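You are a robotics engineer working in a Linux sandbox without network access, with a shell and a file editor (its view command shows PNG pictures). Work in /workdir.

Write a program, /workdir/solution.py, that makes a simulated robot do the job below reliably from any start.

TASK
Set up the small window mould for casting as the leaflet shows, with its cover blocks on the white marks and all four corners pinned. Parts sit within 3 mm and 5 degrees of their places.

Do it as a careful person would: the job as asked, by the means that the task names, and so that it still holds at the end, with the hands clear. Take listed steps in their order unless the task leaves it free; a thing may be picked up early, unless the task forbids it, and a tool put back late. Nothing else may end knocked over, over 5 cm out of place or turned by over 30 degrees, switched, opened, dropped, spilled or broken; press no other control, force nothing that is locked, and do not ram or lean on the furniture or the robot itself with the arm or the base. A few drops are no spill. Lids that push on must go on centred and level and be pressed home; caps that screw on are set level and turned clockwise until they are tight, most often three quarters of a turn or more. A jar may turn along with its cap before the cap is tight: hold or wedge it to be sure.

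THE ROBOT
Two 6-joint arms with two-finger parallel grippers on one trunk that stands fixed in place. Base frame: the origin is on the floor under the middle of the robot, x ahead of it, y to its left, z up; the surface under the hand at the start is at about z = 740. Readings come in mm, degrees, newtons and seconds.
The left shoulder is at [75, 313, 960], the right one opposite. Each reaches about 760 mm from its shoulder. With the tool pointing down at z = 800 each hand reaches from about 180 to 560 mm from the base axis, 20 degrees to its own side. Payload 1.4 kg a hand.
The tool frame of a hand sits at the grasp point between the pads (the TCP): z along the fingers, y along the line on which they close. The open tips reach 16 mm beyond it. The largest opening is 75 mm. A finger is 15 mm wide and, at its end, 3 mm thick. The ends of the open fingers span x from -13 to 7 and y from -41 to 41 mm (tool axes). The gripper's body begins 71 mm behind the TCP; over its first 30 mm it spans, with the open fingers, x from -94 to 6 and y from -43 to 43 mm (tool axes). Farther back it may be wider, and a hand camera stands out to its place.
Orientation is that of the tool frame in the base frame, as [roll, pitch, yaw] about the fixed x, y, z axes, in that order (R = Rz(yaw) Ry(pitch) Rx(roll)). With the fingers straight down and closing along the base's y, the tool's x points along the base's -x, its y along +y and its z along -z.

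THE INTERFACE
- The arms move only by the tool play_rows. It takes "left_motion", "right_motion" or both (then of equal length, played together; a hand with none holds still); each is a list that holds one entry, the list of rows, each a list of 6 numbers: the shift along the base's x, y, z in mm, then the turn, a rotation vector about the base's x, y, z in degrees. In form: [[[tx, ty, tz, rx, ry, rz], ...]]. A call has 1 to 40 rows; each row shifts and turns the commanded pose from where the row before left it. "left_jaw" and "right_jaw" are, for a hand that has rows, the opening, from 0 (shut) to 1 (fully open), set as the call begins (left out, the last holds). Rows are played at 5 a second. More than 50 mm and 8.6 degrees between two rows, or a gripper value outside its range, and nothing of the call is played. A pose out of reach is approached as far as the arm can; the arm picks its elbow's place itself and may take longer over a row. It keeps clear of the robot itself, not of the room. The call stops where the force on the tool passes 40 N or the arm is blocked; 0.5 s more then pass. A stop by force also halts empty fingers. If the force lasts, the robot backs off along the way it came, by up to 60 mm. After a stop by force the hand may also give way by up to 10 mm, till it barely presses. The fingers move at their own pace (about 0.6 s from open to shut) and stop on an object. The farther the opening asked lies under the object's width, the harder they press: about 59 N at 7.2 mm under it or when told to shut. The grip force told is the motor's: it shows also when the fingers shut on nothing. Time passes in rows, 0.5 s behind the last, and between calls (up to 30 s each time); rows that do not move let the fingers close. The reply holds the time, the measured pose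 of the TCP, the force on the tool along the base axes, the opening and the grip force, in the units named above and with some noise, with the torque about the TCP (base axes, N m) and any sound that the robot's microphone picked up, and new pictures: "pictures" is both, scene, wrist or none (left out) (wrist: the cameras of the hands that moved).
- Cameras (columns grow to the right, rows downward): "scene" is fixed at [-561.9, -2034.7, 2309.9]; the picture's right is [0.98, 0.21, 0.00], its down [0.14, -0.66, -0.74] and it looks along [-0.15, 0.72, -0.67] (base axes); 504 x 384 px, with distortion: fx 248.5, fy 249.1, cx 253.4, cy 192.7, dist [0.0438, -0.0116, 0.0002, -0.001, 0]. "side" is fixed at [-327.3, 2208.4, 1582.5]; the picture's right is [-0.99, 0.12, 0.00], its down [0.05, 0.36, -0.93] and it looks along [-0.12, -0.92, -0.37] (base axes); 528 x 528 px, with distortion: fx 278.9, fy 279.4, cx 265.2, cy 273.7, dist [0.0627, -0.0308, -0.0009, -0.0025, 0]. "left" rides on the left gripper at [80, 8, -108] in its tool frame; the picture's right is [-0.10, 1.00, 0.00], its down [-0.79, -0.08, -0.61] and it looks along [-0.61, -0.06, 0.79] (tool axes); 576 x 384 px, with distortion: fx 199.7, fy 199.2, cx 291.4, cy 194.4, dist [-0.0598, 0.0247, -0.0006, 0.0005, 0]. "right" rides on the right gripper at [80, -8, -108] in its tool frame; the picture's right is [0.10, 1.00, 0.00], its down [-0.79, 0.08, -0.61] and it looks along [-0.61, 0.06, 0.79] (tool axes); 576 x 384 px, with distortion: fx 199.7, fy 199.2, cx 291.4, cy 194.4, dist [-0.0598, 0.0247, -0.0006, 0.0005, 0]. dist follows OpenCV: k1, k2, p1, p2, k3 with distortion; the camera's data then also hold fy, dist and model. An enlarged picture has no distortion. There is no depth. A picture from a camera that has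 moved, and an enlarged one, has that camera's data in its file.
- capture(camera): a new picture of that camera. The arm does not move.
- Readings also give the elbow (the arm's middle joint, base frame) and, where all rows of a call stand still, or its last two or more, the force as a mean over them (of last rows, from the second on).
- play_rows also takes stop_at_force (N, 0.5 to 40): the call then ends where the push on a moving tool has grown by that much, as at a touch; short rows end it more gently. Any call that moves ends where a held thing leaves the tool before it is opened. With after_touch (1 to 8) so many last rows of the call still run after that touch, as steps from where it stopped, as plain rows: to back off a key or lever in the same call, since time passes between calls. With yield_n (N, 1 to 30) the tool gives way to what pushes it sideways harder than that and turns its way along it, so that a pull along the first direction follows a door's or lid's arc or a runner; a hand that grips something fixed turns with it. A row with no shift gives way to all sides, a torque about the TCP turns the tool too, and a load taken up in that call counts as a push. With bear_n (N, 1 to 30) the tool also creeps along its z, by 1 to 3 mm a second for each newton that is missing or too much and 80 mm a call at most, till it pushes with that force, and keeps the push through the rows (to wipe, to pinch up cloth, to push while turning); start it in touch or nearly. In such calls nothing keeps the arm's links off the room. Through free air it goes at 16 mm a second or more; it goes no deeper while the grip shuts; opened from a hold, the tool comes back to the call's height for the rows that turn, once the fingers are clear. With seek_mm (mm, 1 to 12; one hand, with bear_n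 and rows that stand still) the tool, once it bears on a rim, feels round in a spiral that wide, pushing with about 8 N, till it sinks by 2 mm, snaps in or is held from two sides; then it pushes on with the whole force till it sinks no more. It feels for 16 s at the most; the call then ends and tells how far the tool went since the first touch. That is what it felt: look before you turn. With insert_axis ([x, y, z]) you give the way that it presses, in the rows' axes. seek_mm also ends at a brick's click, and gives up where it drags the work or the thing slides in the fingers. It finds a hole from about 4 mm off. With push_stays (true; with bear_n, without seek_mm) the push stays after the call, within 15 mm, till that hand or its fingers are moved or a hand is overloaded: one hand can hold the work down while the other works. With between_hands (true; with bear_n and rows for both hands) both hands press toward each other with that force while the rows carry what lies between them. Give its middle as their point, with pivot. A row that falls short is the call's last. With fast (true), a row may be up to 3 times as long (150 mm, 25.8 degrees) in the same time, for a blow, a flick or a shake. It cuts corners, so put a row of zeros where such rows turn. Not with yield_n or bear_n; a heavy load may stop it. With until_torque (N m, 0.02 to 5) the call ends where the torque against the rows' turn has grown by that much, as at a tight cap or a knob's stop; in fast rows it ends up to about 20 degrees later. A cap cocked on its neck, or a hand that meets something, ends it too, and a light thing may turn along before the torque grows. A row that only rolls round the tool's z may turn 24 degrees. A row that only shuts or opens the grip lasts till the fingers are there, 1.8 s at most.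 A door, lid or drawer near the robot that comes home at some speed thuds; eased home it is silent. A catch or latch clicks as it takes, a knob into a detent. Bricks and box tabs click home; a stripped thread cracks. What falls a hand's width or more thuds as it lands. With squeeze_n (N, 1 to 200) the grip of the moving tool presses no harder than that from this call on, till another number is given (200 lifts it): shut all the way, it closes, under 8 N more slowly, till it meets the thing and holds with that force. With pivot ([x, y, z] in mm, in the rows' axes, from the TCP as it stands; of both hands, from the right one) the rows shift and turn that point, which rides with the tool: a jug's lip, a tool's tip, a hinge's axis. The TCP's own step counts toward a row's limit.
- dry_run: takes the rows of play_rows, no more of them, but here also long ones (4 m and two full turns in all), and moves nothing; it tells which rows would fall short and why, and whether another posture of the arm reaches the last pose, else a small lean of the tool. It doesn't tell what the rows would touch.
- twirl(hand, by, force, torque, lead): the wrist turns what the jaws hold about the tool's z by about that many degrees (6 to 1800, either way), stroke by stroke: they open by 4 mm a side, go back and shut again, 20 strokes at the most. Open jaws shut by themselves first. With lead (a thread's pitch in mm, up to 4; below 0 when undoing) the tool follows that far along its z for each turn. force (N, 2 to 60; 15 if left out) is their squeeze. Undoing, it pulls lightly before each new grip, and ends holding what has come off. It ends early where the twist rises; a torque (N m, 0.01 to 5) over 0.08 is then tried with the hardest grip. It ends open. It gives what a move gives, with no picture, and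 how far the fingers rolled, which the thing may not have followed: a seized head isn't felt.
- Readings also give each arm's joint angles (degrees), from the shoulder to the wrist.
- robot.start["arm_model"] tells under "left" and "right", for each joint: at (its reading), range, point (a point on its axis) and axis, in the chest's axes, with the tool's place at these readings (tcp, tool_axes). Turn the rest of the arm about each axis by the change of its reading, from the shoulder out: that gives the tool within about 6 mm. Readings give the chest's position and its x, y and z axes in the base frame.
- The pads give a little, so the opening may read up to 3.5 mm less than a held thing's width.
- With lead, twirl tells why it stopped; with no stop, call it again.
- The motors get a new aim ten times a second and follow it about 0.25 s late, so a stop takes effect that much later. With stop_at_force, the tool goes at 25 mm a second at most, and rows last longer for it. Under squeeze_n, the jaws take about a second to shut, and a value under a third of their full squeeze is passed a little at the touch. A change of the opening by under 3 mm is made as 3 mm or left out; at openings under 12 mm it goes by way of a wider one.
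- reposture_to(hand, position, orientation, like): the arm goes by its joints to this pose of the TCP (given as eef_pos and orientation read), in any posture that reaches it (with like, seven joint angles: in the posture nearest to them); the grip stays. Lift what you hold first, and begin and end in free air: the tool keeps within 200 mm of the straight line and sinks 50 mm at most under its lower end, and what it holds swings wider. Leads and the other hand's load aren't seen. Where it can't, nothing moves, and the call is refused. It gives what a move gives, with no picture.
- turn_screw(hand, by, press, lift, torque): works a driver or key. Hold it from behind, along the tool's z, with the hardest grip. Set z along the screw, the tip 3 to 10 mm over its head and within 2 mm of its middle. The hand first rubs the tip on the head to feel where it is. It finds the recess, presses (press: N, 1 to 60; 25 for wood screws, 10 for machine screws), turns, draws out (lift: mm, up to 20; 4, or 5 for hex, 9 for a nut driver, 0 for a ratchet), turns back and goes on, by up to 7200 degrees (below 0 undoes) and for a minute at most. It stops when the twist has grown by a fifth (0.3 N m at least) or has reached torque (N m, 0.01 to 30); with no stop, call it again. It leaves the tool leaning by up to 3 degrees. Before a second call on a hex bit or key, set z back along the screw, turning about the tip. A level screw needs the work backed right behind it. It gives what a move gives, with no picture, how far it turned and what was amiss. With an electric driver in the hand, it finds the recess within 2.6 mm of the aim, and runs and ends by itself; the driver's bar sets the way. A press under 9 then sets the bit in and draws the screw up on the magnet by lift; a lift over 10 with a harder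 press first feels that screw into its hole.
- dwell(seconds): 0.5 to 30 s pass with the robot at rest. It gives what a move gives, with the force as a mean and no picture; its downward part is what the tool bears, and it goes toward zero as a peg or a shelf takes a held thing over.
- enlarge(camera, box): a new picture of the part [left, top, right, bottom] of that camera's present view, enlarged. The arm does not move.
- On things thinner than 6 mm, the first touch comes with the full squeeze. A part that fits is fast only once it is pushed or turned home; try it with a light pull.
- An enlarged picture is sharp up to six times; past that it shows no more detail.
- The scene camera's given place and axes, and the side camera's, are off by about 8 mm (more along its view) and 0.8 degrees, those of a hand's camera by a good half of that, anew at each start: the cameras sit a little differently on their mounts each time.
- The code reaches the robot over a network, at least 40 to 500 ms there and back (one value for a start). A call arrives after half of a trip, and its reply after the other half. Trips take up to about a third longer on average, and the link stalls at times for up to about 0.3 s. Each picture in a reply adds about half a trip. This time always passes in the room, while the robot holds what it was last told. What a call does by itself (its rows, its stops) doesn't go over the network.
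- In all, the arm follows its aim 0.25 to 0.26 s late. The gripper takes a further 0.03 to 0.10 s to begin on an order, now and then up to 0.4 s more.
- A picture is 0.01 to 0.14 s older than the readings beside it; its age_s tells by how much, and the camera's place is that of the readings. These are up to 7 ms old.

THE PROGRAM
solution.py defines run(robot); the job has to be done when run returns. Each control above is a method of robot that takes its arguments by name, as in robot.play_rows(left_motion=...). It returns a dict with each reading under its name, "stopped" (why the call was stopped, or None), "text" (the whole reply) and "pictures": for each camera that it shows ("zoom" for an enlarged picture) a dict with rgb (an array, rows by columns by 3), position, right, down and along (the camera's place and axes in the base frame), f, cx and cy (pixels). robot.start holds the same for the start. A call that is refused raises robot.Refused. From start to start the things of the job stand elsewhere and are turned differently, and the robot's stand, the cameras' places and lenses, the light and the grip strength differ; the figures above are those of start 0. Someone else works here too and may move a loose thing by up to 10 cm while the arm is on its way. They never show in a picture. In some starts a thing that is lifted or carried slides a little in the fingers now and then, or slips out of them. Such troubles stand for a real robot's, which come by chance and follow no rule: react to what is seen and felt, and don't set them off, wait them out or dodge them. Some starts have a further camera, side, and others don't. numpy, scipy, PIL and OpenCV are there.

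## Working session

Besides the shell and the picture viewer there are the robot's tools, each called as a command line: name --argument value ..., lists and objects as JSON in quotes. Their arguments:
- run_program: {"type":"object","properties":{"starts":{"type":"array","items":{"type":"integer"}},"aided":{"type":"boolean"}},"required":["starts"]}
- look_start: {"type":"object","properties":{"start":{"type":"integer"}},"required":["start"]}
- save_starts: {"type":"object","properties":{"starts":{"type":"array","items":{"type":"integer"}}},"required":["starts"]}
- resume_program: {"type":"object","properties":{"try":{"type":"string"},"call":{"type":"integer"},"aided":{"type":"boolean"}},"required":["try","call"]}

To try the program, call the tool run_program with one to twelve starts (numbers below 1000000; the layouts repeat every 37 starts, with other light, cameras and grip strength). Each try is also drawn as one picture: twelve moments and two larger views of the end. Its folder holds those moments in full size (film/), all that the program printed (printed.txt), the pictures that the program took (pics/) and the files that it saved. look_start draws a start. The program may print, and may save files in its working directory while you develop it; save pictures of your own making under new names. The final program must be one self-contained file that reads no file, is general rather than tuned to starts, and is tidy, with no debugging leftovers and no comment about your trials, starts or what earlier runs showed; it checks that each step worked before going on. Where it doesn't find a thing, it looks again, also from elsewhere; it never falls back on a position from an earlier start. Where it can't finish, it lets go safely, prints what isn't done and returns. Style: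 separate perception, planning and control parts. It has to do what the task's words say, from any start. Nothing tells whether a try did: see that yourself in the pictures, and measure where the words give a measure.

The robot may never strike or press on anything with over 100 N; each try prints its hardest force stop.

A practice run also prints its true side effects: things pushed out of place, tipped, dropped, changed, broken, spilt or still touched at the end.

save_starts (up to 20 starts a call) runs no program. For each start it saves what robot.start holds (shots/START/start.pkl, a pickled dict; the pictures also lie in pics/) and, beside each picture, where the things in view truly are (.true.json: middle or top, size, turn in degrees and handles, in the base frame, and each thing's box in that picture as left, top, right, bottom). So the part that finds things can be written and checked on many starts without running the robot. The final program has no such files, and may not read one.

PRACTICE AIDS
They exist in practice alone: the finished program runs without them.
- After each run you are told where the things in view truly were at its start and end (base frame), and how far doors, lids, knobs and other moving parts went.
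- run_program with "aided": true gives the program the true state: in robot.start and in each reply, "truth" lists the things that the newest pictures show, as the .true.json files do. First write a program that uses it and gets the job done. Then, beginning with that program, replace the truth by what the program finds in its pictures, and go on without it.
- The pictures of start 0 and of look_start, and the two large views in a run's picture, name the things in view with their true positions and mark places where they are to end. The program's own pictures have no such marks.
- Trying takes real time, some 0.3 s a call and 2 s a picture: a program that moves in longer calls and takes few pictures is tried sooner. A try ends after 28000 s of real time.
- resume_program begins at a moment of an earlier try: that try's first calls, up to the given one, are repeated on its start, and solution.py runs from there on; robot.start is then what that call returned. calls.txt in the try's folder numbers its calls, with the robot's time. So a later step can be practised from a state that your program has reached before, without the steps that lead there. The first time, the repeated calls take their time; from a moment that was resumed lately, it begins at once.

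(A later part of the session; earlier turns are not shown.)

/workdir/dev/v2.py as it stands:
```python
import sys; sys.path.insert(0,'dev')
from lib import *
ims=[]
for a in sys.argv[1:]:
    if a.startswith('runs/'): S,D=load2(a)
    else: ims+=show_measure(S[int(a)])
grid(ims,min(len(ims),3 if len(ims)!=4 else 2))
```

run_program --starts '[13,14,17,18,21,22,23,26]' --aided true

```text
start 13: the program ran to its end; ended at 1496 s after 450 calls; force stops 0; side effects: vm rod1 is still touched; picture: runs/028_start13/film.png
truly, at the start (base frame, mm): cover block middle [498.0, -194.0, 748.0], turned -26.0 degrees; cover block middle [559.0, -176.0, 748.0], turned 41.0 degrees; cover block middle [543.0, -287.0, 748.0], turned 80.0 degrees; cover block middle [496.0, -473.0, 748.0], turned 37.0 degrees; short grille bar middle [285.0, -191.0, 762.0], turned 5.0 degrees; short grille bar middle [288.0, -229.0, 762.0], turned 5.0 degrees; short grille bar middle [292.0, -267.0, 762.0], turned 5.0 degrees; short grille bar middle [296.0, -304.0, 762.0], turned 5.0 degrees; ribbed rod middle [299.0, -342.0, 759.0], turned 5.0 degrees; ribbed rod middle [303.0, -380.0, 759.0], turned 5.0 degrees; core frame middle [618.0, 5.0, 749.0], turned -90.0 degrees; long mould wall middle [441.0, 417.0, 765.0], turned 180.0 degrees; long mould wall middle [395.0, 469.0, 765.0], turned 0.0 degrees; short mould wall middle [388.0, 290.0, 767.0], turned 176.0 degrees; short mould wall middle [334.0, 350.0, 767.0], turned 3.0 degrees; corner pin middle [541.0, 531.0, 749.0], turned -12.0 degrees
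truly, at the end (base frame, mm): cover block middle [288.0, -51.0, 753.0], turned 90.0 degrees; cover block middle [470.0, 155.0, 753.0], turned 91.0 degrees; cover block middle [288.0, 151.0, 753.0], turned -90.0 degrees; short grille bar middle [285.0, -191.0, 762.0], turned 5.0 degrees; short grille bar middle [288.0, -229.0, 762.0], turned 5.0 degrees; short grille bar middle [292.0, -267.0, 762.0], turned 5.0 degrees; short grille bar middle [296.0, -304.0, 762.0], turned 5.0 degrees; ribbed rod middle [203.0, -27.0, 756.0], turned 90.0 degrees; ribbed rod middle [288.0, 50.0, 758.0], turned 90.0 degrees; core frame middle [618.0, 5.0, 749.0], turned -90.0 degrees; long mould wall middle [441.0, 417.0, 765.0], turned 180.0 degrees; long mould wall middle [395.0, 469.0, 765.0], turned 0.0 degrees; short mould wall middle [388.0, 290.0, 767.0], turned 176.0 degrees; short mould wall middle [334.0, 350.0, 767.0], turned 3.0 degrees; corner pin middle [541.0, 531.0, 749.0], turned -12.0 degrees; corner pin middle [665.0, 213.0, 749.0], turned 113.0 degrees
EXC Refused('row 1 steps farther than a row can; nothing moved') ['run:1997', 'run:1896', 'finish:1888', 'install:1879', 'make_move:1844', 'put:1784', 'settle:1474', 'glide:1469', '_play:1426', 'call:1911', 'call:67', '_answer:53']
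calls 449 t 1494.9 cpu 310 placed 5

start 14: the program ran to its end; ended at 420 s after 121 calls; force stops 0; side effects: vm block2 is still touched; picture: runs/028_start14/film.png
truly, at the start (base frame, mm): cover block middle [557.0, -194.0, 748.0], turned -14.0 degrees; cover block middle [534.0, -384.0, 748.0], turned -26.0 degrees; cover block middle [584.0, -247.0, 748.0], turned 165.0 degrees; cover block middle [462.0, -480.0, 748.0], turned 103.0 degrees; short grille bar middle [294.0, -266.0, 762.0], turned 0.0 degrees; short grille bar middle [294.0, -304.0, 762.0], turned 0.0 degrees; short grille bar middle [294.0, -342.0, 762.0], turned 0.0 degrees; short grille bar middle [294.0, -380.0, 762.0], turned 0.0 degrees; ribbed rod middle [293.0, -418.0, 759.0], turned 0.0 degrees; ribbed rod middle [293.0, -456.0, 759.0], turned 0.0 degrees; core frame middle [605.0, -29.0, 749.0], turned -88.0 degrees; long mould wall middle [331.0, 351.0, 765.0], turned 0.0 degrees; long mould wall middle [317.0, 431.0, 765.0], turned -9.0 degrees; short mould wall middle [309.0, 231.0, 767.0], turned -1.0 degrees; short mould wall middle [320.0, 304.0, 767.0], turned 1.0 degrees; corner pin middle [617.0, 161.0, 749.0], turned 5.0 degrees
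truly, at the end (base frame, mm): cover block middle [557.0, -194.0, 748.0], turned -14.0 degrees; cover block middle [239.0, -99.0, 762.0], turned -90.0 degrees; cover block middle [584.0, -247.0, 748.0], turned 165.0 degrees; cover block middle [237.0, 99.0, 753.0], turned 91.0 degrees; short grille bar middle [294.0, -266.0, 762.0], turned 0.0 degrees; short grille bar middle [294.0, -304.0, 762.0], turned 0.0 degrees; short grille bar middle [294.0, -342.0, 762.0], turned 0.0 degrees; short grille bar middle [294.0, -380.0, 762.0], turned 0.0 degrees; ribbed rod middle [293.0, -418.0, 759.0], turned 0.0 degrees; ribbed rod middle [293.0, -456.0, 759.0], turned 0.0 degrees; core frame middle [605.0, -29.0, 749.0], turned -88.0 degrees; long mould wall middle [331.0, 351.0, 765.0], turned 0.0 degrees; long mould wall middle [317.0, 431.0, 765.0], turned -9.0 degrees; short mould wall middle [309.0, 231.0, 767.0], turned -1.0 degrees; short mould wall middle [320.0, 304.0, 767.0], turned 1.0 degrees; corner pin middle [617.0, 161.0, 749.0], turned 5.0 degrees
EXC TypeError("_() got an unexpected keyword argument 'careful'") ['run:1997', 'run:1896', 'finish:1888', 'install:1872', 'recover:1863']
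calls 121 t 419.5 cpu 210 placed 1

start 17: the program ran to its end; ended at 2696 s after 780 calls; force stops 0; side effects: vm bar1 is still touched; picture: runs/028_start17/film.png
truly, at the start (base frame, mm): cover block middle [526.0, -206.0, 748.0], turned -90.0 degrees; cover block middle [628.0, -203.0, 748.0], turned -29.0 degrees; cover block middle [574.0, -135.0, 748.0], turned -8.0 degrees; cover block middle [582.0, -374.0, 748.0], turned 132.0 degrees; short grille bar middle [364.0, -160.0, 762.0], turned -8.0 degrees; short grille bar middle [359.0, -197.0, 762.0], turned -8.0 degrees; short grille bar middle [354.0, -235.0, 762.0], turned -8.0 degrees; short grille bar middle [348.0, -273.0, 762.0], turned -8.0 degrees; ribbed rod middle [343.0, -310.0, 759.0], turned -8.0 degrees; ribbed rod middle [338.0, -348.0, 759.0], turned -8.0 degrees; core frame middle [635.0, 100.0, 749.0], turned -90.0 degrees; long mould wall middle [395.0, 459.0, 765.0], turned 0.0 degrees; long mould wall middle [362.0, 548.0, 765.0], turned -11.0 degrees; short mould wall middle [367.0, 335.0, 767.0], turned -5.0 degrees; short mould wall middle [329.0, 398.0, 767.0], turned 4.0 degrees; corner pin middle [583.0, 250.0, 749.0], turned -55.0 degrees
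truly, at the end (base frame, mm): cover block middle [289.0, -2.0, 753.0], turned -90.0 degrees; cover block middle [469.0, 201.0, 753.0], turned 91.0 degrees; cover block middle [290.0, 199.0, 753.0], turned -90.0 degrees; cover block middle [471.0, -1.0, 753.0], turned -90.0 degrees; short grille bar middle [412.0, 34.0, 799.0], turned 0.0 degrees; short grille bar middle [359.0, -197.0, 762.0], turned -8.0 degrees; short grille bar middle [354.0, -235.0, 762.0], turned -8.0 degrees; short grille bar middle [348.0, -273.0, 762.0], turned -8.0 degrees; ribbed rod middle [343.0, -310.0, 759.0], turned -8.0 degrees; ribbed rod middle [289.0, 101.0, 758.0], turned -90.0 degrees; core frame middle [635.0, 100.0, 749.0], turned -90.0 degrees; long mould wall middle [395.0, 459.0, 765.0], turned 0.0 degrees; long mould wall middle [362.0, 548.0, 765.0], turned -11.0 degrees; short mould wall middle [367.0, 335.0, 767.0], turned -5.0 degrees; short mould wall middle [329.0, 398.0, 767.0], turned 4.0 degrees; corner pin middle [583.0, 250.0, 749.0], turned -55.0 degrees
EXC TypeError("_() got an unexpected keyword argument 'careful'") ['run:1997', 'run:1896', 'finish:1888', 'install:1872', 'recover:1863']
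calls 780 t 2695.1 cpu 509 placed 4

start 18: the program ran to its end; ended at 695 s after 205 calls; force stops 0; side effects: none; picture: runs/028_start18/film.png
truly, at the start (base frame, mm): cover block middle [615.0, -131.0, 748.0], turned 108.0 degrees; cover block middle [302.0, -429.0, 748.0], turned 35.0 degrees; cover block middle [373.0, -415.0, 748.0], turned 8.0 degrees; cover block middle [509.0, -245.0, 748.0], turned 91.0 degrees; short grille bar middle [228.0, -173.0, 762.0], turned 5.0 degrees; short grille bar middle [231.0, -211.0, 762.0], turned 5.0 degrees; short grille bar middle [235.0, -249.0, 762.0], turned 5.0 degrees; short grille bar middle [239.0, -287.0, 762.0], turned 5.0 degrees; ribbed rod middle [242.0, -325.0, 759.0], turned 5.0 degrees; ribbed rod middle [246.0, -362.0, 759.0], turned 5.0 degrees; core frame middle [584.0, 22.0, 749.0], turned -86.0 degrees; long mould wall middle [332.0, 437.0, 765.0], turned 8.0 degrees; long mould wall middle [393.0, 577.0, 765.0], turned -11.0 degrees; short mould wall middle [321.0, 286.0, 767.0], turned -174.0 degrees; short mould wall middle [325.0, 356.0, 767.0], turned 0.0 degrees; corner pin middle [665.0, 267.0, 749.0], turned -126.0 degrees
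truly, at the end (base frame, mm): cover block middle [237.0, 142.0, 753.0], turned 105.0 degrees; short grille bar middle [239.0, -287.0, 762.0], turned 5.0 degrees; ribbed rod middle [246.0, -362.0, 759.0], turned 5.0 degrees; core frame middle [584.0, 22.0, 749.0], turned -86.0 degrees; long mould wall middle [332.0, 437.0, 765.0], turned 8.0 degrees; long mould wall middle [393.0, 577.0, 765.0], turned -11.0 degrees; short mould wall middle [321.0, 286.0, 767.0], turned -174.0 degrees; short mould wall middle [325.0, 356.0, 767.0], turned 0.0 degrees; mould pallet middle [330.0, 50.0, 764.0], turned -90.0 degrees; pin block middle [540.0, 315.0, 757.0], turned -90.0 degrees; bar rest middle [237.0, -268.0, 751.0], turned -85.0 degrees
EXC Refused('row 1 steps farther than a row can; nothing moved') ['run:1997', 'run:1896', 'finish:1888', 'install:1879', 'make_move:1843', 'pick:1755', 'settle:1474', 'glide:1469', '_play:1426', 'call:1911', 'call:67', '_answer:53']
calls 204 t 693.1 cpu 218 placed 1

start 21: the program ran to its end; ended at 1108 s after 334 calls; force stops 0; side effects: vm rod2 is still touched; picture: runs/028_start21/film.png
truly, at the start (base frame, mm): cover block middle [605.0, -82.0, 748.0], turned -15.0 degrees; cover block middle [555.0, -268.0, 748.0], turned 32.0 degrees; cover block middle [665.0, -94.0, 748.0], turned 14.0 degrees; cover block middle [510.0, -65.0, 748.0], turned 155.0 degrees; short grille bar middle [391.0, -130.0, 762.0], turned -13.0 degrees; short grille bar middle [382.0, -167.0, 762.0], turned -13.0 degrees; short grille bar middle [373.0, -204.0, 762.0], turned -13.0 degrees; short grille bar middle [365.0, -241.0, 762.0], turned -13.0 degrees; ribbed rod middle [356.0, -278.0, 759.0], turned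 -13.0 degrees; ribbed rod middle [347.0, -315.0, 759.0], turned -13.0 degrees; core frame middle [601.0, 133.0, 749.0], turned -88.0 degrees; long mould wall middle [312.0, 513.0, 765.0], turned -2.0 degrees; long mould wall middle [410.0, 646.0, 765.0], turned -6.0 degrees; short mould wall middle [340.0, 374.0, 767.0], turned 1.0 degrees; short mould wall middle [295.0, 428.0, 767.0], turned 1.0 degrees; corner pin middle [596.0, 361.0, 749.0], turned -99.0 degrees
truly, at the end (base frame, mm): cover block middle [423.0, 50.0, 753.0], turned 90.0 degrees; cover block middle [238.0, 250.0, 753.0], turned 90.0 degrees; cover block middle [422.0, 250.0, 753.0], turned 90.0 degrees; cover block middle [237.0, 51.0, 753.0], turned 89.0 degrees; short grille bar middle [391.0, -130.0, 762.0], turned -13.0 degrees; short grille bar middle [382.0, -167.0, 762.0], turned -13.0 degrees; short grille bar middle [373.0, -204.0, 762.0], turned -13.0 degrees; short grille bar middle [365.0, -241.0, 762.0], turned -13.0 degrees; ribbed rod middle [356.0, -278.0, 759.0], turned -13.0 degrees; ribbed rod middle [424.0, 152.0, 778.0], turned 90.0 degrees; core frame middle [601.0, 133.0, 749.0], turned -88.0 degrees; long mould wall middle [312.0, 513.0, 765.0], turned -2.0 degrees; long mould wall middle [410.0, 646.0, 765.0], turned -6.0 degrees; short mould wall middle [340.0, 374.0, 767.0], turned 1.0 degrees; short mould wall middle [295.0, 428.0, 767.0], turned 1.0 degrees; corner pin middle [596.0, 361.0, 749.0], turned -99.0 degrees
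EXC TypeError("_() got an unexpected keyword argument 'careful'") ['run:1997', 'run:1896', 'finish:1888', 'install:1872', 'recover:1863']
calls 334 t 1106.9 cpu 263 placed 4

start 22: the program ran to its end; ended at 910 s after 280 calls; force stops 0; side effects: vm rod2 is still touched; picture: runs/028_start22/film.png
truly, at the start (base frame, mm): cover block middle [528.0, -318.0, 748.0], turned -114.0 degrees; cover block middle [562.0, -480.0, 748.0], turned -52.0 degrees; cover block middle [421.0, -278.0, 748.0], turned 149.0 degrees; cover block middle [618.0, -341.0, 748.0], turned -178.0 degrees; short grille bar middle [266.0, -302.0, 762.0], turned 12.0 degrees; short grille bar middle [274.0, -339.0, 762.0], turned 12.0 degrees; short grille bar middle [282.0, -377.0, 762.0], turned 12.0 degrees; short grille bar middle [290.0, -414.0, 762.0], turned 12.0 degrees; ribbed rod middle [298.0, -451.0, 759.0], turned 12.0 degrees; ribbed rod middle [306.0, -488.0, 759.0], turned 12.0 degrees; core frame middle [590.0, -159.0, 749.0], turned -97.0 degrees; long mould wall middle [319.0, 302.0, 765.0], turned 0.0 degrees; long mould wall middle [326.0, 369.0, 765.0], turned 2.0 degrees; short mould wall middle [331.0, 185.0, 767.0], turned 1.0 degrees; short mould wall middle [312.0, 240.0, 767.0], turned -4.0 degrees; corner pin middle [579.0, 50.0, 749.0], turned 76.0 degrees
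truly, at the end (base frame, mm): cover block middle [237.0, 50.0, 753.0], turned -90.0 degrees; cover block middle [422.0, 51.0, 753.0], turned -90.0 degrees; cover block middle [423.0, -149.0, 753.0], turned 90.0 degrees; short grille bar middle [266.0, -302.0, 762.0], turned 12.0 degrees; short grille bar middle [274.0, -340.0, 762.0], turned 12.0 degrees; short grille bar middle [282.0, -377.0, 762.0], turned 12.0 degrees; short grille bar middle [290.0, -414.0, 762.0], turned 12.0 degrees; ribbed rod middle [298.0, -451.0, 759.0], turned 12.0 degrees; ribbed rod middle [423.0, -52.0, 777.0], turned 91.0 degrees; core frame middle [590.0, -159.0, 749.0], turned -97.0 degrees; long mould wall middle [319.0, 302.0, 765.0], turned 0.0 degrees; long mould wall middle [326.0, 369.0, 765.0], turned 2.0 degrees; short mould wall middle [331.0, 185.0, 767.0], turned 1.0 degrees; short mould wall middle [312.0, 240.0, 767.0], turned -4.0 degrees; corner pin middle [579.0, 50.0, 749.0], turned 76.0 degrees; corner pin middle [630.0, 315.0, 749.0], turned -118.0 degrees
EXC TypeError("_() got an unexpected keyword argument 'careful'") ['run:1997', 'run:1896', 'finish:1888', 'install:1872', 'recover:1863']
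calls 280 t 909.2 cpu 267 placed 4

start 23: the program ran to its end; ended at 862 s after 246 calls; force stops 0; side effects: vm rod1 is still touched; picture: runs/028_start23/film.png
truly, at the start (base frame, mm): cover block middle [437.0, -113.0, 748.0], turned 25.0 degrees; cover block middle [612.0, 4.0, 748.0], turned 65.0 degrees; cover block middle [560.0, -53.0, 748.0], turned 106.0 degrees; cover block middle [303.0, -395.0, 748.0], turned -91.0 degrees; short grille bar middle [301.0, -109.0, 762.0], turned -6.0 degrees; short grille bar middle [297.0, -147.0, 762.0], turned -6.0 degrees; short grille bar middle [293.0, -184.0, 762.0], turned -6.0 degrees; short grille bar middle [290.0, -222.0, 762.0], turned -6.0 degrees; ribbed rod middle [286.0, -260.0, 759.0], turned -6.0 degrees; ribbed rod middle [282.0, -298.0, 759.0], turned -6.0 degrees; core frame middle [585.0, 150.0, 749.0], turned -90.0 degrees; long mould wall middle [455.0, 669.0, 765.0], turned -17.0 degrees; long mould wall middle [377.0, 551.0, 765.0], turned 0.0 degrees; short mould wall middle [294.0, 376.0, 767.0], turned 5.0 degrees; short mould wall middle [303.0, 486.0, 767.0], turned 5.0 degrees; corner pin middle [549.0, 337.0, 749.0], turned 52.0 degrees
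truly, at the end (base frame, mm): cover block middle [237.0, 49.0, 753.0], turned -90.0 degrees; cover block middle [423.0, 251.0, 753.0], turned 90.0 degrees; cover block middle [423.0, 51.0, 753.0], turned 90.0 degrees; cover block middle [237.0, 250.0, 753.0], turned -91.0 degrees; short grille bar middle [301.0, -109.0, 762.0], turned -6.0 degrees; short grille bar middle [297.0, -147.0, 762.0], turned -6.0 degrees; short grille bar middle [293.0, -184.0, 762.0], turned -6.0 degrees; short grille bar middle [290.0, -222.0, 762.0], turned -6.0 degrees; ribbed rod middle [423.0, 149.0, 779.0], turned 90.0 degrees; core frame middle [585.0, 150.0, 749.0], turned -90.0 degrees; long mould wall middle [455.0, 669.0, 765.0], turned -17.0 degrees; long mould wall middle [377.0, 551.0, 765.0], turned 0.0 degrees; short mould wall middle [294.0, 376.0, 767.0], turned 5.0 degrees; short mould wall middle [303.0, 486.0, 767.0], turned 5.0 degrees; corner pin middle [549.0, 337.0, 749.0], turned 52.0 degrees; corner pin middle [627.0, 299.0, 749.0], turned -169.0 degrees
EXC TypeError("_() got an unexpected keyword argument 'careful'") ['run:1997', 'run:1896', 'finish:1888', 'install:1872', 'recover:1863']
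calls 246 t 861.8 cpu 235 placed 4

start 26: the program ran to its end; ended at 853 s after 256 calls; force stops 0; side effects: vm rod2 is still touched; picture: runs/028_start26/film.png
truly, at the start (base frame, mm): cover block middle [305.0, -520.0, 748.0], turned -171.0 degrees; cover block middle [565.0, -176.0, 748.0], turned 62.0 degrees; cover block middle [522.0, -483.0, 748.0], turned -110.0 degrees; cover block middle [542.0, -272.0, 748.0], turned -19.0 degrees; short grille bar middle [292.0, -225.0, 762.0], turned -6.0 degrees; short grille bar middle [288.0, -263.0, 762.0], turned -6.0 degrees; short grille bar middle [284.0, -301.0, 762.0], turned -6.0 degrees; short grille bar middle [280.0, -339.0, 762.0], turned -6.0 degrees; ribbed rod middle [276.0, -376.0, 759.0], turned -6.0 degrees; ribbed rod middle [272.0, -414.0, 759.0], turned -6.0 degrees; core frame middle [576.0, 13.0, 749.0], turned -88.0 degrees; long mould wall middle [344.0, 342.0, 765.0], turned -1.0 degrees; long mould wall middle [409.0, 459.0, 765.0], turned 3.0 degrees; short mould wall middle [337.0, 236.0, 767.0], turned -4.0 degrees; short mould wall middle [309.0, 293.0, 767.0], turned -2.0 degrees; corner pin middle [624.0, 277.0, 749.0], turned -125.0 degrees
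truly, at the end (base frame, mm): cover block middle [238.0, 101.0, 753.0], turned -89.0 degrees; cover block middle [422.0, -100.0, 753.0], turned 90.0 degrees; cover block middle [237.0, -100.0, 753.0], turned -89.0 degrees; short grille bar middle [292.0, -225.0, 762.0], turned -6.0 degrees; short grille bar middle [288.0, -263.0, 762.0], turned -6.0 degrees; short grille bar middle [284.0, -301.0, 762.0], turned -6.0 degrees; short grille bar middle [280.0, -339.0, 762.0], turned -6.0 degrees; ribbed rod middle [276.0, -376.0, 759.0], turned -6.0 degrees; ribbed rod middle [237.0, 3.0, 784.0], turned 90.0 degrees; core frame middle [576.0, 13.0, 749.0], turned -88.0 degrees; long mould wall middle [344.0, 342.0, 765.0], turned -1.0 degrees; long mould wall middle [409.0, 459.0, 765.0], turned 3.0 degrees; short mould wall middle [337.0, 236.0, 767.0], turned -4.0 degrees; short mould wall middle [309.0, 293.0, 767.0], turned -2.0 degrees; corner pin middle [624.0, 277.0, 749.0], turned -125.0 degrees; corner pin middle [591.0, 175.0, 749.0], turned 41.0 degrees
EXC TypeError("_() got an unexpected keyword argument 'careful'") ['run:1997', 'run:1896', 'finish:1888', 'install:1872', 'recover:1863']
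calls 256 t 852.6 cpu 235 placed 4
```

```bash
cd /workdir; for s in 21 26; do echo == $s; awk '/ribbed rod (left|right)/{f=1} f' runs/028_start$s/log.txt | cut -c1-170 | tail -22; done; echo == 14; tail -22 runs/028_start14/log.txt | cut -c1-170; echo == 18; tail -32 runs/028_start18/log.txt | cut -c1-170
```

```text
== 21
MOVE 318 ribbed rod right risk4.9 [  20. -464.] lean28 -> [92.  0.] lean24 goal grip[-0.5  0.  12. ] askew0
    settle 321 x1 [ 2.2 -0.5  2.7 -0.  -0.4  0.1]
    look 322 r fix[-0.2 -0.2 -0.2 -0.   0.2 -0. ]
      measure n135 sup0.97 sc0 d[-0.7 -0.9 -0.1 -0.  -0.1 -0.1] sig[2.7 0.9 0.3] cam[ 0.1 -0.6  1.2] err[ 1.9  0.1 -0.6] yaw0 tilt0
    settle 324 x2 [ 0.8 -0.1  1.  -0.1 -0.2  0.1]
  picked 327 opening 4.4
    settle 329 x1 [-0.3 -0.4  0.7 -0.1  0.1 -0.1]
    look 330 r fix[-0.7 -1.5 -1.3 -0.1 -0.1 -0. ]
      measure n103 sup0.96 sc-0 d[ -0.2  -0.7 -10.    7.4  -0.4  -0.7] sig[0.3 3.9 2.4] cam[-0. -0.  0.] err[ -0.1  -3.7 -11.2] yaw-1 tilt18
    look 334 l fix[-0.2 -0.6  0.5  0.1  0.   0.1]
      measure n375 sup0.40 sc-0 d[-0.   3.  -0.3 -3.1 -0.2  0.3] sig[0.1 0.4 0.3] cam[-0.  0. -0.] err[ -0.1  -0.8 -12.5] yaw-0 tilt18
a ribbed rod is not where it was
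RECOVER 334 [(None, False, 28.6), ('ribbed rod', False, 4.6)]
EXC TypeError("_() got an unexpected keyword argument 'careful'") ['run:1997', 'run:1896', 'finish:1888', 'install:1872', 'recover:1863']
calls 334 t 1106.9 cpu 263 placed 4
== 26
  lower 228 True [-0.6  1.3 -1.4 -0.   0.2  0.1]
    look 234 r fix[ 0.8 -0.   0.7  0.1 -0.1 -0.1]
      measure n428 sup0.77 sc1 d[ 5.5  4.8 -9.9 -0.3  0.3  0.5] sig[0.3 0.6 0.5] cam[-0.  0.  0.] err[ 6.  -3.2 -9.4] yaw-0 tilt18
  CHECK 234 off [ 5.5  4.8 -9.9] [12.3  0.6]
STATE 234 cpu 228
    look 238 r fix[ 0.4 -0.3  0.2  0.1  0.1 -0. ]
      measure n440 sup0.77 sc3 d[-2.2  1.3 -0.6 -0.2  0.2 -0. ] sig[0.1 0.2 0.3] cam[-0. -0.  0.] err[  3.7  -1.9 -10.1] yaw-1 tilt18
MOVE 239 ribbed rod left risk6.7 [96.  6.] lean1 -> [-92.   0.] lean0 goal grip[-0.5  0.  14. ] askew0
    settle 242 x1 [ 1.7 -1.   1.5 -0.2 -0.2  0.1]
    look 243 l fix[-0.1 -0.8 -0.8 -0.1 -0.1 -0.1]
      measure n139 sup0.92 sc-0 d[-4.8 -0.2 -0.2 -0.1 -0.   0.4] sig[0.1 3.  0.3] cam[ 0. -0.  0.] err[ -1.   -2.1 -10.2] yaw-0 tilt18
    settle 245 x2 [-0.6  0.4  1.7 -0.1  0.  -0. ]
  picked 248 opening 4.9
    settle 251 x2 [0.3 1.7 0.1 0.2 0.  0.1]
    look 252 l fix[-0.1  0.   0.5  0.1 -0.2  0.1]
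      measure n105 sup1.00 sc0 d[ -0.8  -3.6  -9.3 -12.2  -0.4   1.4] sig[0.3 4.  2.5] cam[ 0. -0. -0.] err[ -1.1  -8.5 -16.7] yaw1 tilt18
    look 256 r fix[-0.4  0.2  0.5  0.2 -0.2  0. ]
      measure n186 sup0.43 sc-0 d[ 0.  -4.7  0.4  1.6 -0.4 -0.1] sig[0.2 2.1 0.9] cam[ 0. -0.  0.] err[ -1.1 -13.2 -16.3] yaw1 tilt18
a ribbed rod is not where it was
RECOVER 256 [('ribbed rod', False, 4.9), (None, False, 14.8)]
EXC TypeError("_() got an unexpected keyword argument 'careful'") ['run:1997', 'run:1896', 'finish:1888', 'install:1872', 'recover:1863']
calls 256 t 852.6 cpu 235 placed 4
== 14
    settle 95 x2 [-0.4  0.2 -0.1  0.1 -0.   0.1]
    settle 98 x2 [ 0.5 -0.2 -0.6  0.  -0.  -0. ]
  lower 98 True [-0.5  0.2  1.6 -0.   0.   0. ]
    look 102 r fix[-0.2 -0.5  1.2 -0.1 -0.1 -0.2]
    look 105 r fix[ 0.5 -1.7  0.3  0.1  0.  -0.4]
      measure n370 sup0.90 sc135 d[-1.2 -0.7  0.4  0.2 -0.5  0.6] sig[0.1 0.1 0.2] cam[ 0.  0. -0.] err[-0.7  0.3  0.9] yaw-0 tilt0
  CHECK 105 off [-1.2 -0.7  0.4] [1.4 0.8]
STATE 105 cpu 209
MOVE 105 cover block right risk5.5 [ 205. -384.] lean6 -> [ -92. -100.] lean6 goal grip[-8.1  0.  17.3] askew0
    settle 108 x1 [-0.8  1.  -1.1  0.1  0.2  0.2]
    look 110 r fix[-0.5  1.3 -1.1  0.  -0.  -0.2]
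      measure n408 sup0.95 sc164 d[-0.6  0.5  0.3  0.3  0.6  0.9] sig[0.7 0.7 0.3] cam[-0.8  1.4 -1.3] err[0.2 1.  0.8] yaw1 tilt0
    settle 111 x1 [-0.4 -0.8  1.7  0.1  0.1 -0. ]
  picked 114 opening 19.1
    settle 116 x1 [ 0.2  0.5 -0.2  0.  -0.2 -0.2]
    look 118 r free
    look 121 l fix[-0.7  1.1  0.1  0.2  0.   0.2]
      measure n104 sup0.43 sc5 d[ 7.5  1.  -4.   0.2 -0.2 -0.5] sig[0.2 1.3 1.2] cam[-0.  0.  0.] err[ 5.7 -0.5 -0.3] yaw-0 tilt1
a cover block is not where it was
RECOVER 121 [(None, False, 4.1), ('cover block', False, 19.1)]
EXC TypeError("_() got an unexpected keyword argument 'careful'") ['run:1997', 'run:1896', 'finish:1888', 'install:1872', 'recover:1863']
calls 121 t 419.5 cpu 210 placed 1
== 18
STATE 142 cpu 209
MOVE 143 cover block right risk5.5 [  44. -464.] lean6 -> [-92. 100.] lean6 goal grip[-8.1  0.  17.3] askew0
    settle 146 x1 [ 5.9 -1.7  3.1 -0.2 -0.3  0.1]
    look 148 r free
      measure n411 sup0.91 sc158 d[ 1.5 -1.3 -0.2  0.  -0.2 -1.7] sig[1.  0.9 0.3] cam[-0.2 -0.4  1.3] err[ 2.2 -0.4  0.3] yaw1 tilt0
    settle 149 x1 [ 0.8 -1.1 -0.9  0.1 -0.  -0.3]
  picked 152 opening 19.1
    settle 155 x1 [ 0.3  0.1  1.2  0.  -0.1  0.2]
    look 157 r free
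    look 160 l fix[ 0.8  1.3 -2.3  0.5  0.2 -0.1]
      measure n61 sup0.80 sc19 d[ 1.1  0.2 -1.7  0.   5.  -0.1] sig[0.2 1.2 1.1] cam[-0. -0. -0.] err[0.4 0.1 0.6] yaw-0 tilt5
    settle 164 x3 [-0.9  0.8 -0.5  0.1 -0.1  0.1]
    settle 169 x4 [ 2.1  1.3 -4.3  0.9  0.1 -0.1]
  lower 169 False [-2.1 -1.3  5.3 -0.9 -0.1  0.1]
    settle 172 x2 [ 1.1 -1.3 -3.3  0.2  0.2 -0. ]
    look 174 r free
    look 177 l fix[-0.4  0.3 -0.3  0.2  0.   0.2]
      measure n70 sup0.79 sc21 d[-1.3 -0.1 -0.7 -0.1 -0.9  1. ] sig[0.3 1.1 0.8] cam[-0.  0.  0.] err[-0.3  0.3  0.8] yaw0 tilt1
    settle 181 x3 [-0.7 -0.6  0.2 -0.3 -0.  -0.2]
    settle 186 x4 [ 0.8  1.6 -1.7  0.4  0.2 -0.1]
  lower 186 True [-0.8 -1.6  2.7 -0.4 -0.2  0.1]
    look 190 r free
    look 193 r free
    look 197 r fix[-0.4 -1.8 -0.7  0.1  0.  -0.4]
      measure n375 sup0.91 sc141 d[-1.  -8.3 -0.  -0.1 -0.1 14.7] sig[0.1 0.1 0.2] cam[ 0.  0. -0.] err[-0.5 -0.3  0.5] yaw-0 tilt0
  CHECK 197 off [-1.  -8.3 -0. ] [ 8.3 14.7]
STATE 197 cpu 219
MOVE 198 cover block left risk6.7 [-93.  92.] lean6 -> [ -92. -100.] lean6 goal grip[-8.1  0.  17.3] askew0
    settle 202 x1 [ -57.8  -91.3 -107.4   -2.5    0.4   -8.8]
    look 204 l free
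EXC Refused('row 1 steps farther than a row can; nothing moved') ['run:1997', 'run:1896', 'finish:1888', 'install:1879', 'make_move:1843', 'pick:1755', 'settle:1474', 'gl
calls 204 t 693.1 cpu 218 placed 1
```

```bash
cd /workdir; export OMP_NUM_THREADS=1; grep -rhi "short" runs/0*/printed.txt | grep -vi "short mould\|short grille\|short wall\|stock" | cut -c1-250 | sort | uniq -c | sort -rn | head -5; python -c "import threadpoolctl" ; nproc; lscpu | grep -i "model name\|thread"; python dev/v2.py runs/028_start21 330 334 runs/028_start26 234
```

```text
      1 right t 4.6 err [174.8  -63.1    2.8    3.51 -36.28   7.27] q [ 35.2  61.9  20.9  63.6 105.   23.1] None ["right hand out of reach, approached as far as the arm can: row 2 (row 2: the arm can't take that pose from this posture; short by 10.0 mm and 2
      1 right hand out of reach, approached as far as the arm can: row 8 (row 8: the arm can't take that pose from this posture; short by 18.0 mm and 2.0 degrees)
      1 right hand out of reach, approached as far as the arm can: row 1 (row 1: the arm can't take that pose from this posture; short by 25.0 mm and 5.0 degrees)
1Traceback (most recent call last):
  File "<string>", line 1, in <module>
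    import threadpoolctl
ModuleNotFoundError: No module named 'threadpoolctl'
bash: lscpu: command not found
```

View /workdir/pics/mont.png

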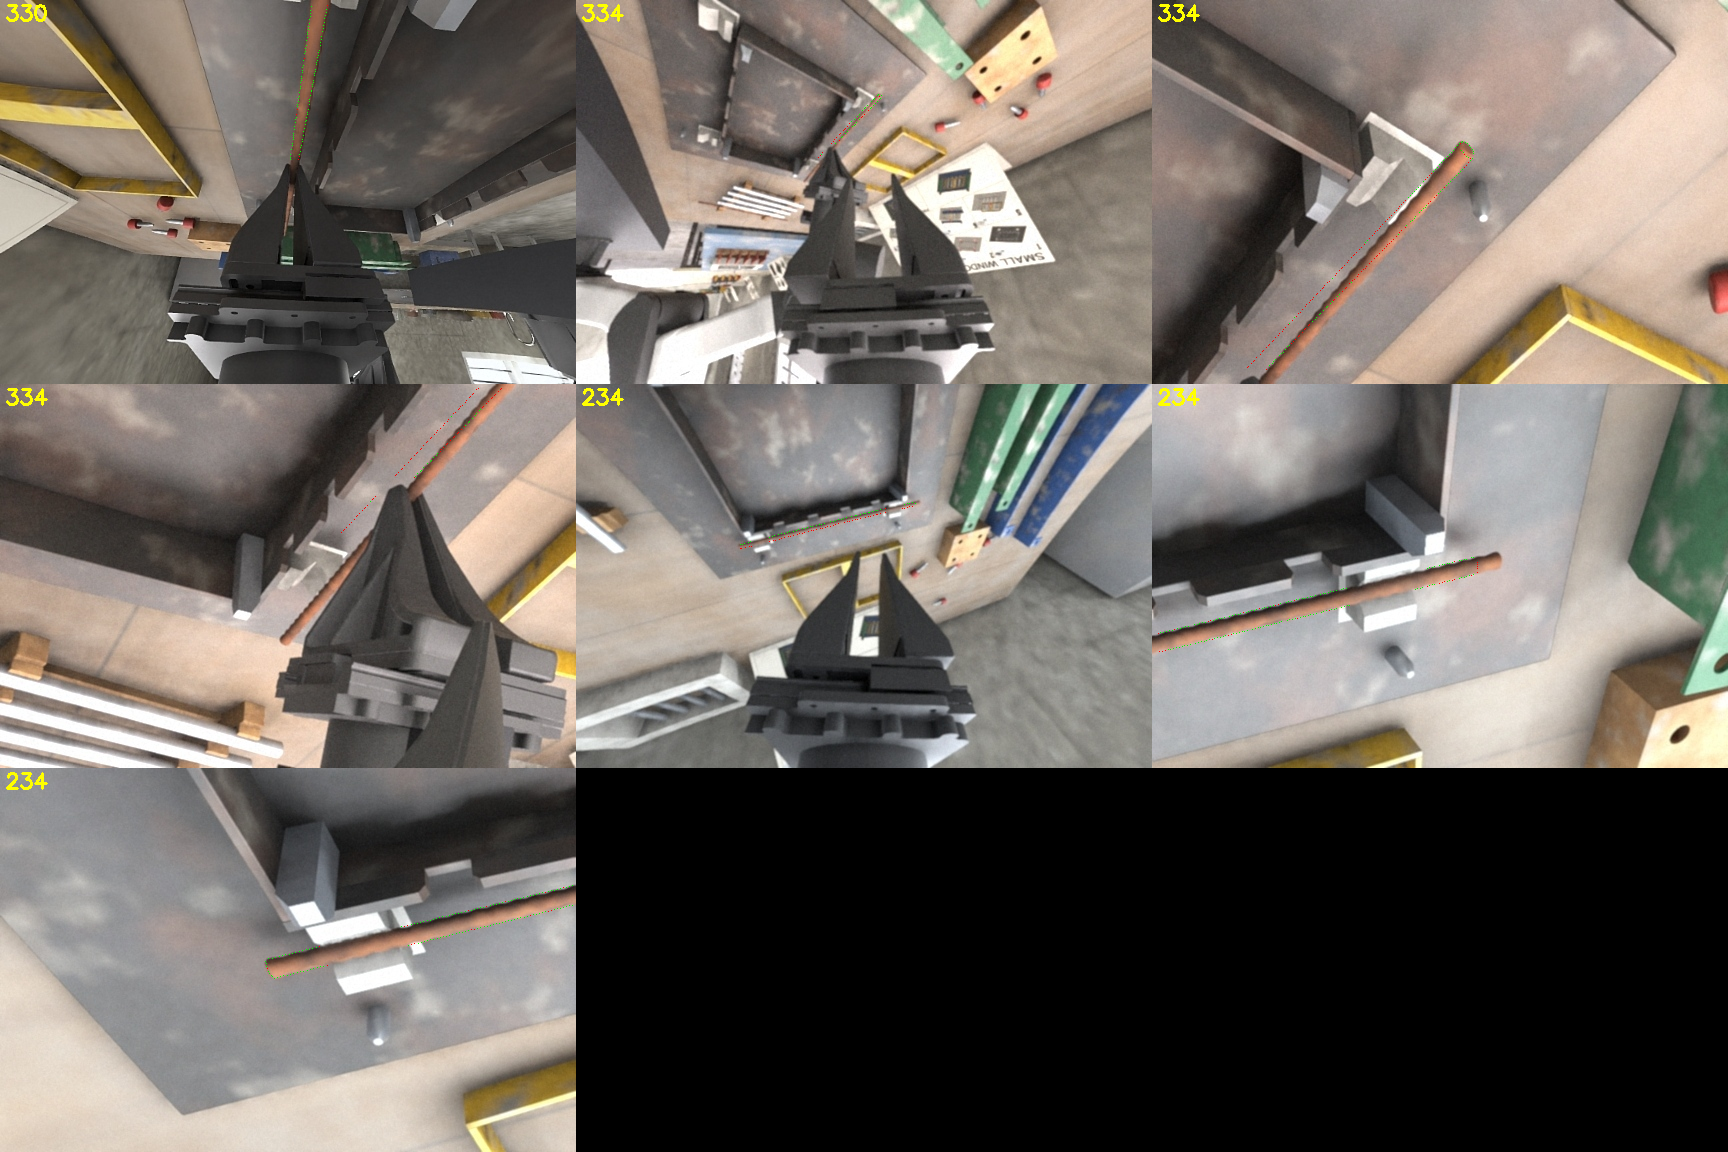

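```bash
cd /workdir; cat > dev/s.py <<'EOF'
# compact summary of logs: python dev/s.py RUN [starts...]   (K=kind filter)
import sys,glob,re,os
run=sys.argv[1]; K=os.environ.get('K','')
for d in sorted(glob.glob(f'runs/{run}_start*'),key=lambda d:int(d.split('start')[1])):
    if sys.argv[2:] and d.split('start')[1] not in sys.argv[2:]: continue
    out=[]; cur=None; err=''
    for l in open(d+'/log.txt'):
        l=l.rstrip(); c=lambda s:re.sub(r'\s+',' ',s).replace('[ ','[').replace(' ]',']').replace('. ',' ').replace('.]',']').replace('.,',',')
        if l.startswith('MOVE'):
            m=re.match(r'MOVE (\d+) (\w+) (\w+) (\w)\w+ risk(\S+) (\[.*?\]) lean(\d+) -> (\[.*?\]) lean(\d+) (\w+).*askew(\d)',l)
            out.append(f"{m[1]} {m[3] if m[3]!='wall' else m[2]} {m[4]}{m[5]}{'*'*int(m[11])} {c(m[6])}{m[7]}>{c(m[8])}{m[9]}{'' if m[10]=='goal' else ' stage'}")
        elif l.startswith('      measure'): err=c(l[l.find(' err'):]).split(' yaw')[0] if ' err' in l else ''
        elif l.startswith('  lower'):
            if 'False' in l: out[-1]+=' F'+c(l.split('False ')[1]).rsplit(' ',3)[0]+']'
        elif l.startswith('  CHECK'): out[-1]+=' ok' if float(c(l).split('[')[-1].split()[0])<2 and float(c(l).split()[-1][:-1])<3 else ' OFF'+c(l.split('off ')[1])+err
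        elif l.startswith('  stock'):
            if 'SHORT' in l or out: out.append('  '+c(l)[:90])
        elif l.startswith(('    ','STATE','  picked')): pass
        else: out.append('  '+c(l)[:200])
    if K: out=[o for o in out if o.startswith(' ') or any(k in o.split()[1] for k in K.split(','))]
    if os.environ.get('B'): out=[o for o in out if not(o.endswith(' ok') and ' F[' not in o)]
    print('==',d.split('_')[1]); print('\n'.join(out))
EOF
K=block python dev/s.py 028 | grep -v "rod\|EXC\|RECOVER\|calls"
```

```text
== start13
76 block r4.3 [164 -337]0>[5 -7]0 stage ok
102 block l5.5 [3 -8]6>[-92 100]6 ok
123 block r4.3 [118 -243]0>[-22 6]0 stage ok
148 block r5.5 [118 -523]6>[-92 -100]6
  a cover block is not where it was
   stock cover block [((31.0), (-523.0), (0.73), (0.91))]
160 block l5.5 [-22 5]6>[-92 -100]6 ok
187 block r4.4 [31 -523]0>[-11 -7]0 stage OFF[2.5 -1.1 0.5] [2.8 0.6]
211 block r4.6 [-9 -8]6>[92 -100]6 F[0.1 1.4 3.6] OFF[5.3 -0.1 0.3] [5.3 0.2]
249 block r4.6 [98 -100]6>[92 -100]6 ok
273 block r4.6 [180 -227]18>[4 4]18 stage ok
297 block l4.5 [4 4]0>[92 100]0 F[2.6 -1.3 8.5] ok
== start14
76 block r5.5 [133 -480]6>[-92 100]6 ok
105 block r5.5 [205 -384]6>[-92 -100]6
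  a cover block is not where it was
== start17
76 block r4.3 [146 -308]0>[9 5]0 stage ok
103 block l5.5 [8 6]6>[-92 -100]6 ok
126 block r4.4 [207 -475]12>[13 -0]12 stage ok
151 block r4.8 [192 -233]6>[-92 100]6 ok
181 block l4.4 [13 0]6>[92 -100]6 F[1.7 -1.1 4.7] ok
219 block r4.7 [252 -303]24>[17 1]24 stage ok
244 block l4.3 [17 1]0>[92 100]0 F[2.4 -0.7 8.4] ok
  STOP 493 stopped in row 13 (right hand): the held thing left the tool; the commanded pose is now the measured one
  the right arm stopped: stopped in row 13 (right hand): the held thing left the tool; the commanded pose is now the measured one
  a grille bar is not where it was
   stock grille bar [((-43.0), (22.0), (0.48), (0.6))]
  a grille bar is not where it was
== start18
80 block r5.8 [177 -296]30>[92 100]30 OFF[-4.2 -1.2 -0.1] [4.4 0.2] err[-5.7 -0.2 0.4]
108 block l4.4 [88 99]0>[92 100]0 F[2.6 0.1 7.5] ok
143 block r5.5 [44 -464]6>[-92 100]6 F[-2.1 -1.3 5.3] OFF[-1 -8.3 -0] [8.3 14.7] err[-0.5 -0.3 0.5]
198 block l6.7 [-93 92]6>[-92 -100]6
== start21
78 block r4.3 [224 -417]6>[-9 -16]6 stage F[0.2 1 3.7] ok
115 block l6.7 [-9 -15]0>[-92 100]0 ok
141 block r4.4 [179 -214]6>[-1 -14]6 stage OFF[1.4 -1.4 0.5] [2.1 1.5] err[0.4 0.4 1]
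167 block l5.5 [0 -16]6>[-92 -100]6 ok
195 block r4.8 [273 -231]30>[15 -8]30 stage ok
221 block l4.3 [14 -7]0>[92 -100]0 F[1.4 -1.2 7.4] ok
255 block r5.4 [331 -243]36>[12 -3]36 stage ok
282 block l4.3 [12 -3]0>[92 100]0 F[1 -0.3 8.2] ok
== start22
   stock cover block [((91.0), (-226.0), (0.76), (0.85)), ((230.0), (-426.0), (0.68), (0.89)
   stock cover block [((198.0), (-266.0), (0.89), (0.88))]
114 block r5.5 [91 -226]6>[-92 -100]6
  a cover block is not where it was
   stock cover block [((119.0), (-305.0), (0.82), (0.9))]
133 block r5.5 [119 -305]6>[-92 -100]6 ok
160 block r5.7 [198 -266]6>[-92 100]6 ok
190 block r4.8 [230 -426]18>[92 100]18 ok
216 block r4.7 [284 -287]18>[-2 10]18 stage ok
237 block r4.4 [-3 11]0>[92 -100]0 ok
== start23
82 block r4.5 [-27 -545]12>[8 0]12 stage ok
112 block l6.7 [7 -1]0>[-92 100]0 ok
138 block r5.5 [107 -262]6>[-92 -100]6 ok
167 block l6.8 [280 -146]36>[92 100]36 ok
197 block r5.4 [230 -203]24>[92 -100]24 ok
== start26
   stock corner pin [((234.0), (353.0), (0.68), (0.91)), ((265.0), (167.0), (0.64), (0.83))]
   stock cover block [((-22.0), (-518.0), (0.8), (0.94)), ((212.0), (-268.0), (0.77), (0.84)
76 block r5.5 [-22 -518]6>[-92 100]6 ok
107 block r5.5 [212 -268]6>[-92 -100]6 ok
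133 block r5.0 [193 -477]18>[92 100]18 ok
160 block r4.6 [236 -174]18>[92 -100]18 ok
```

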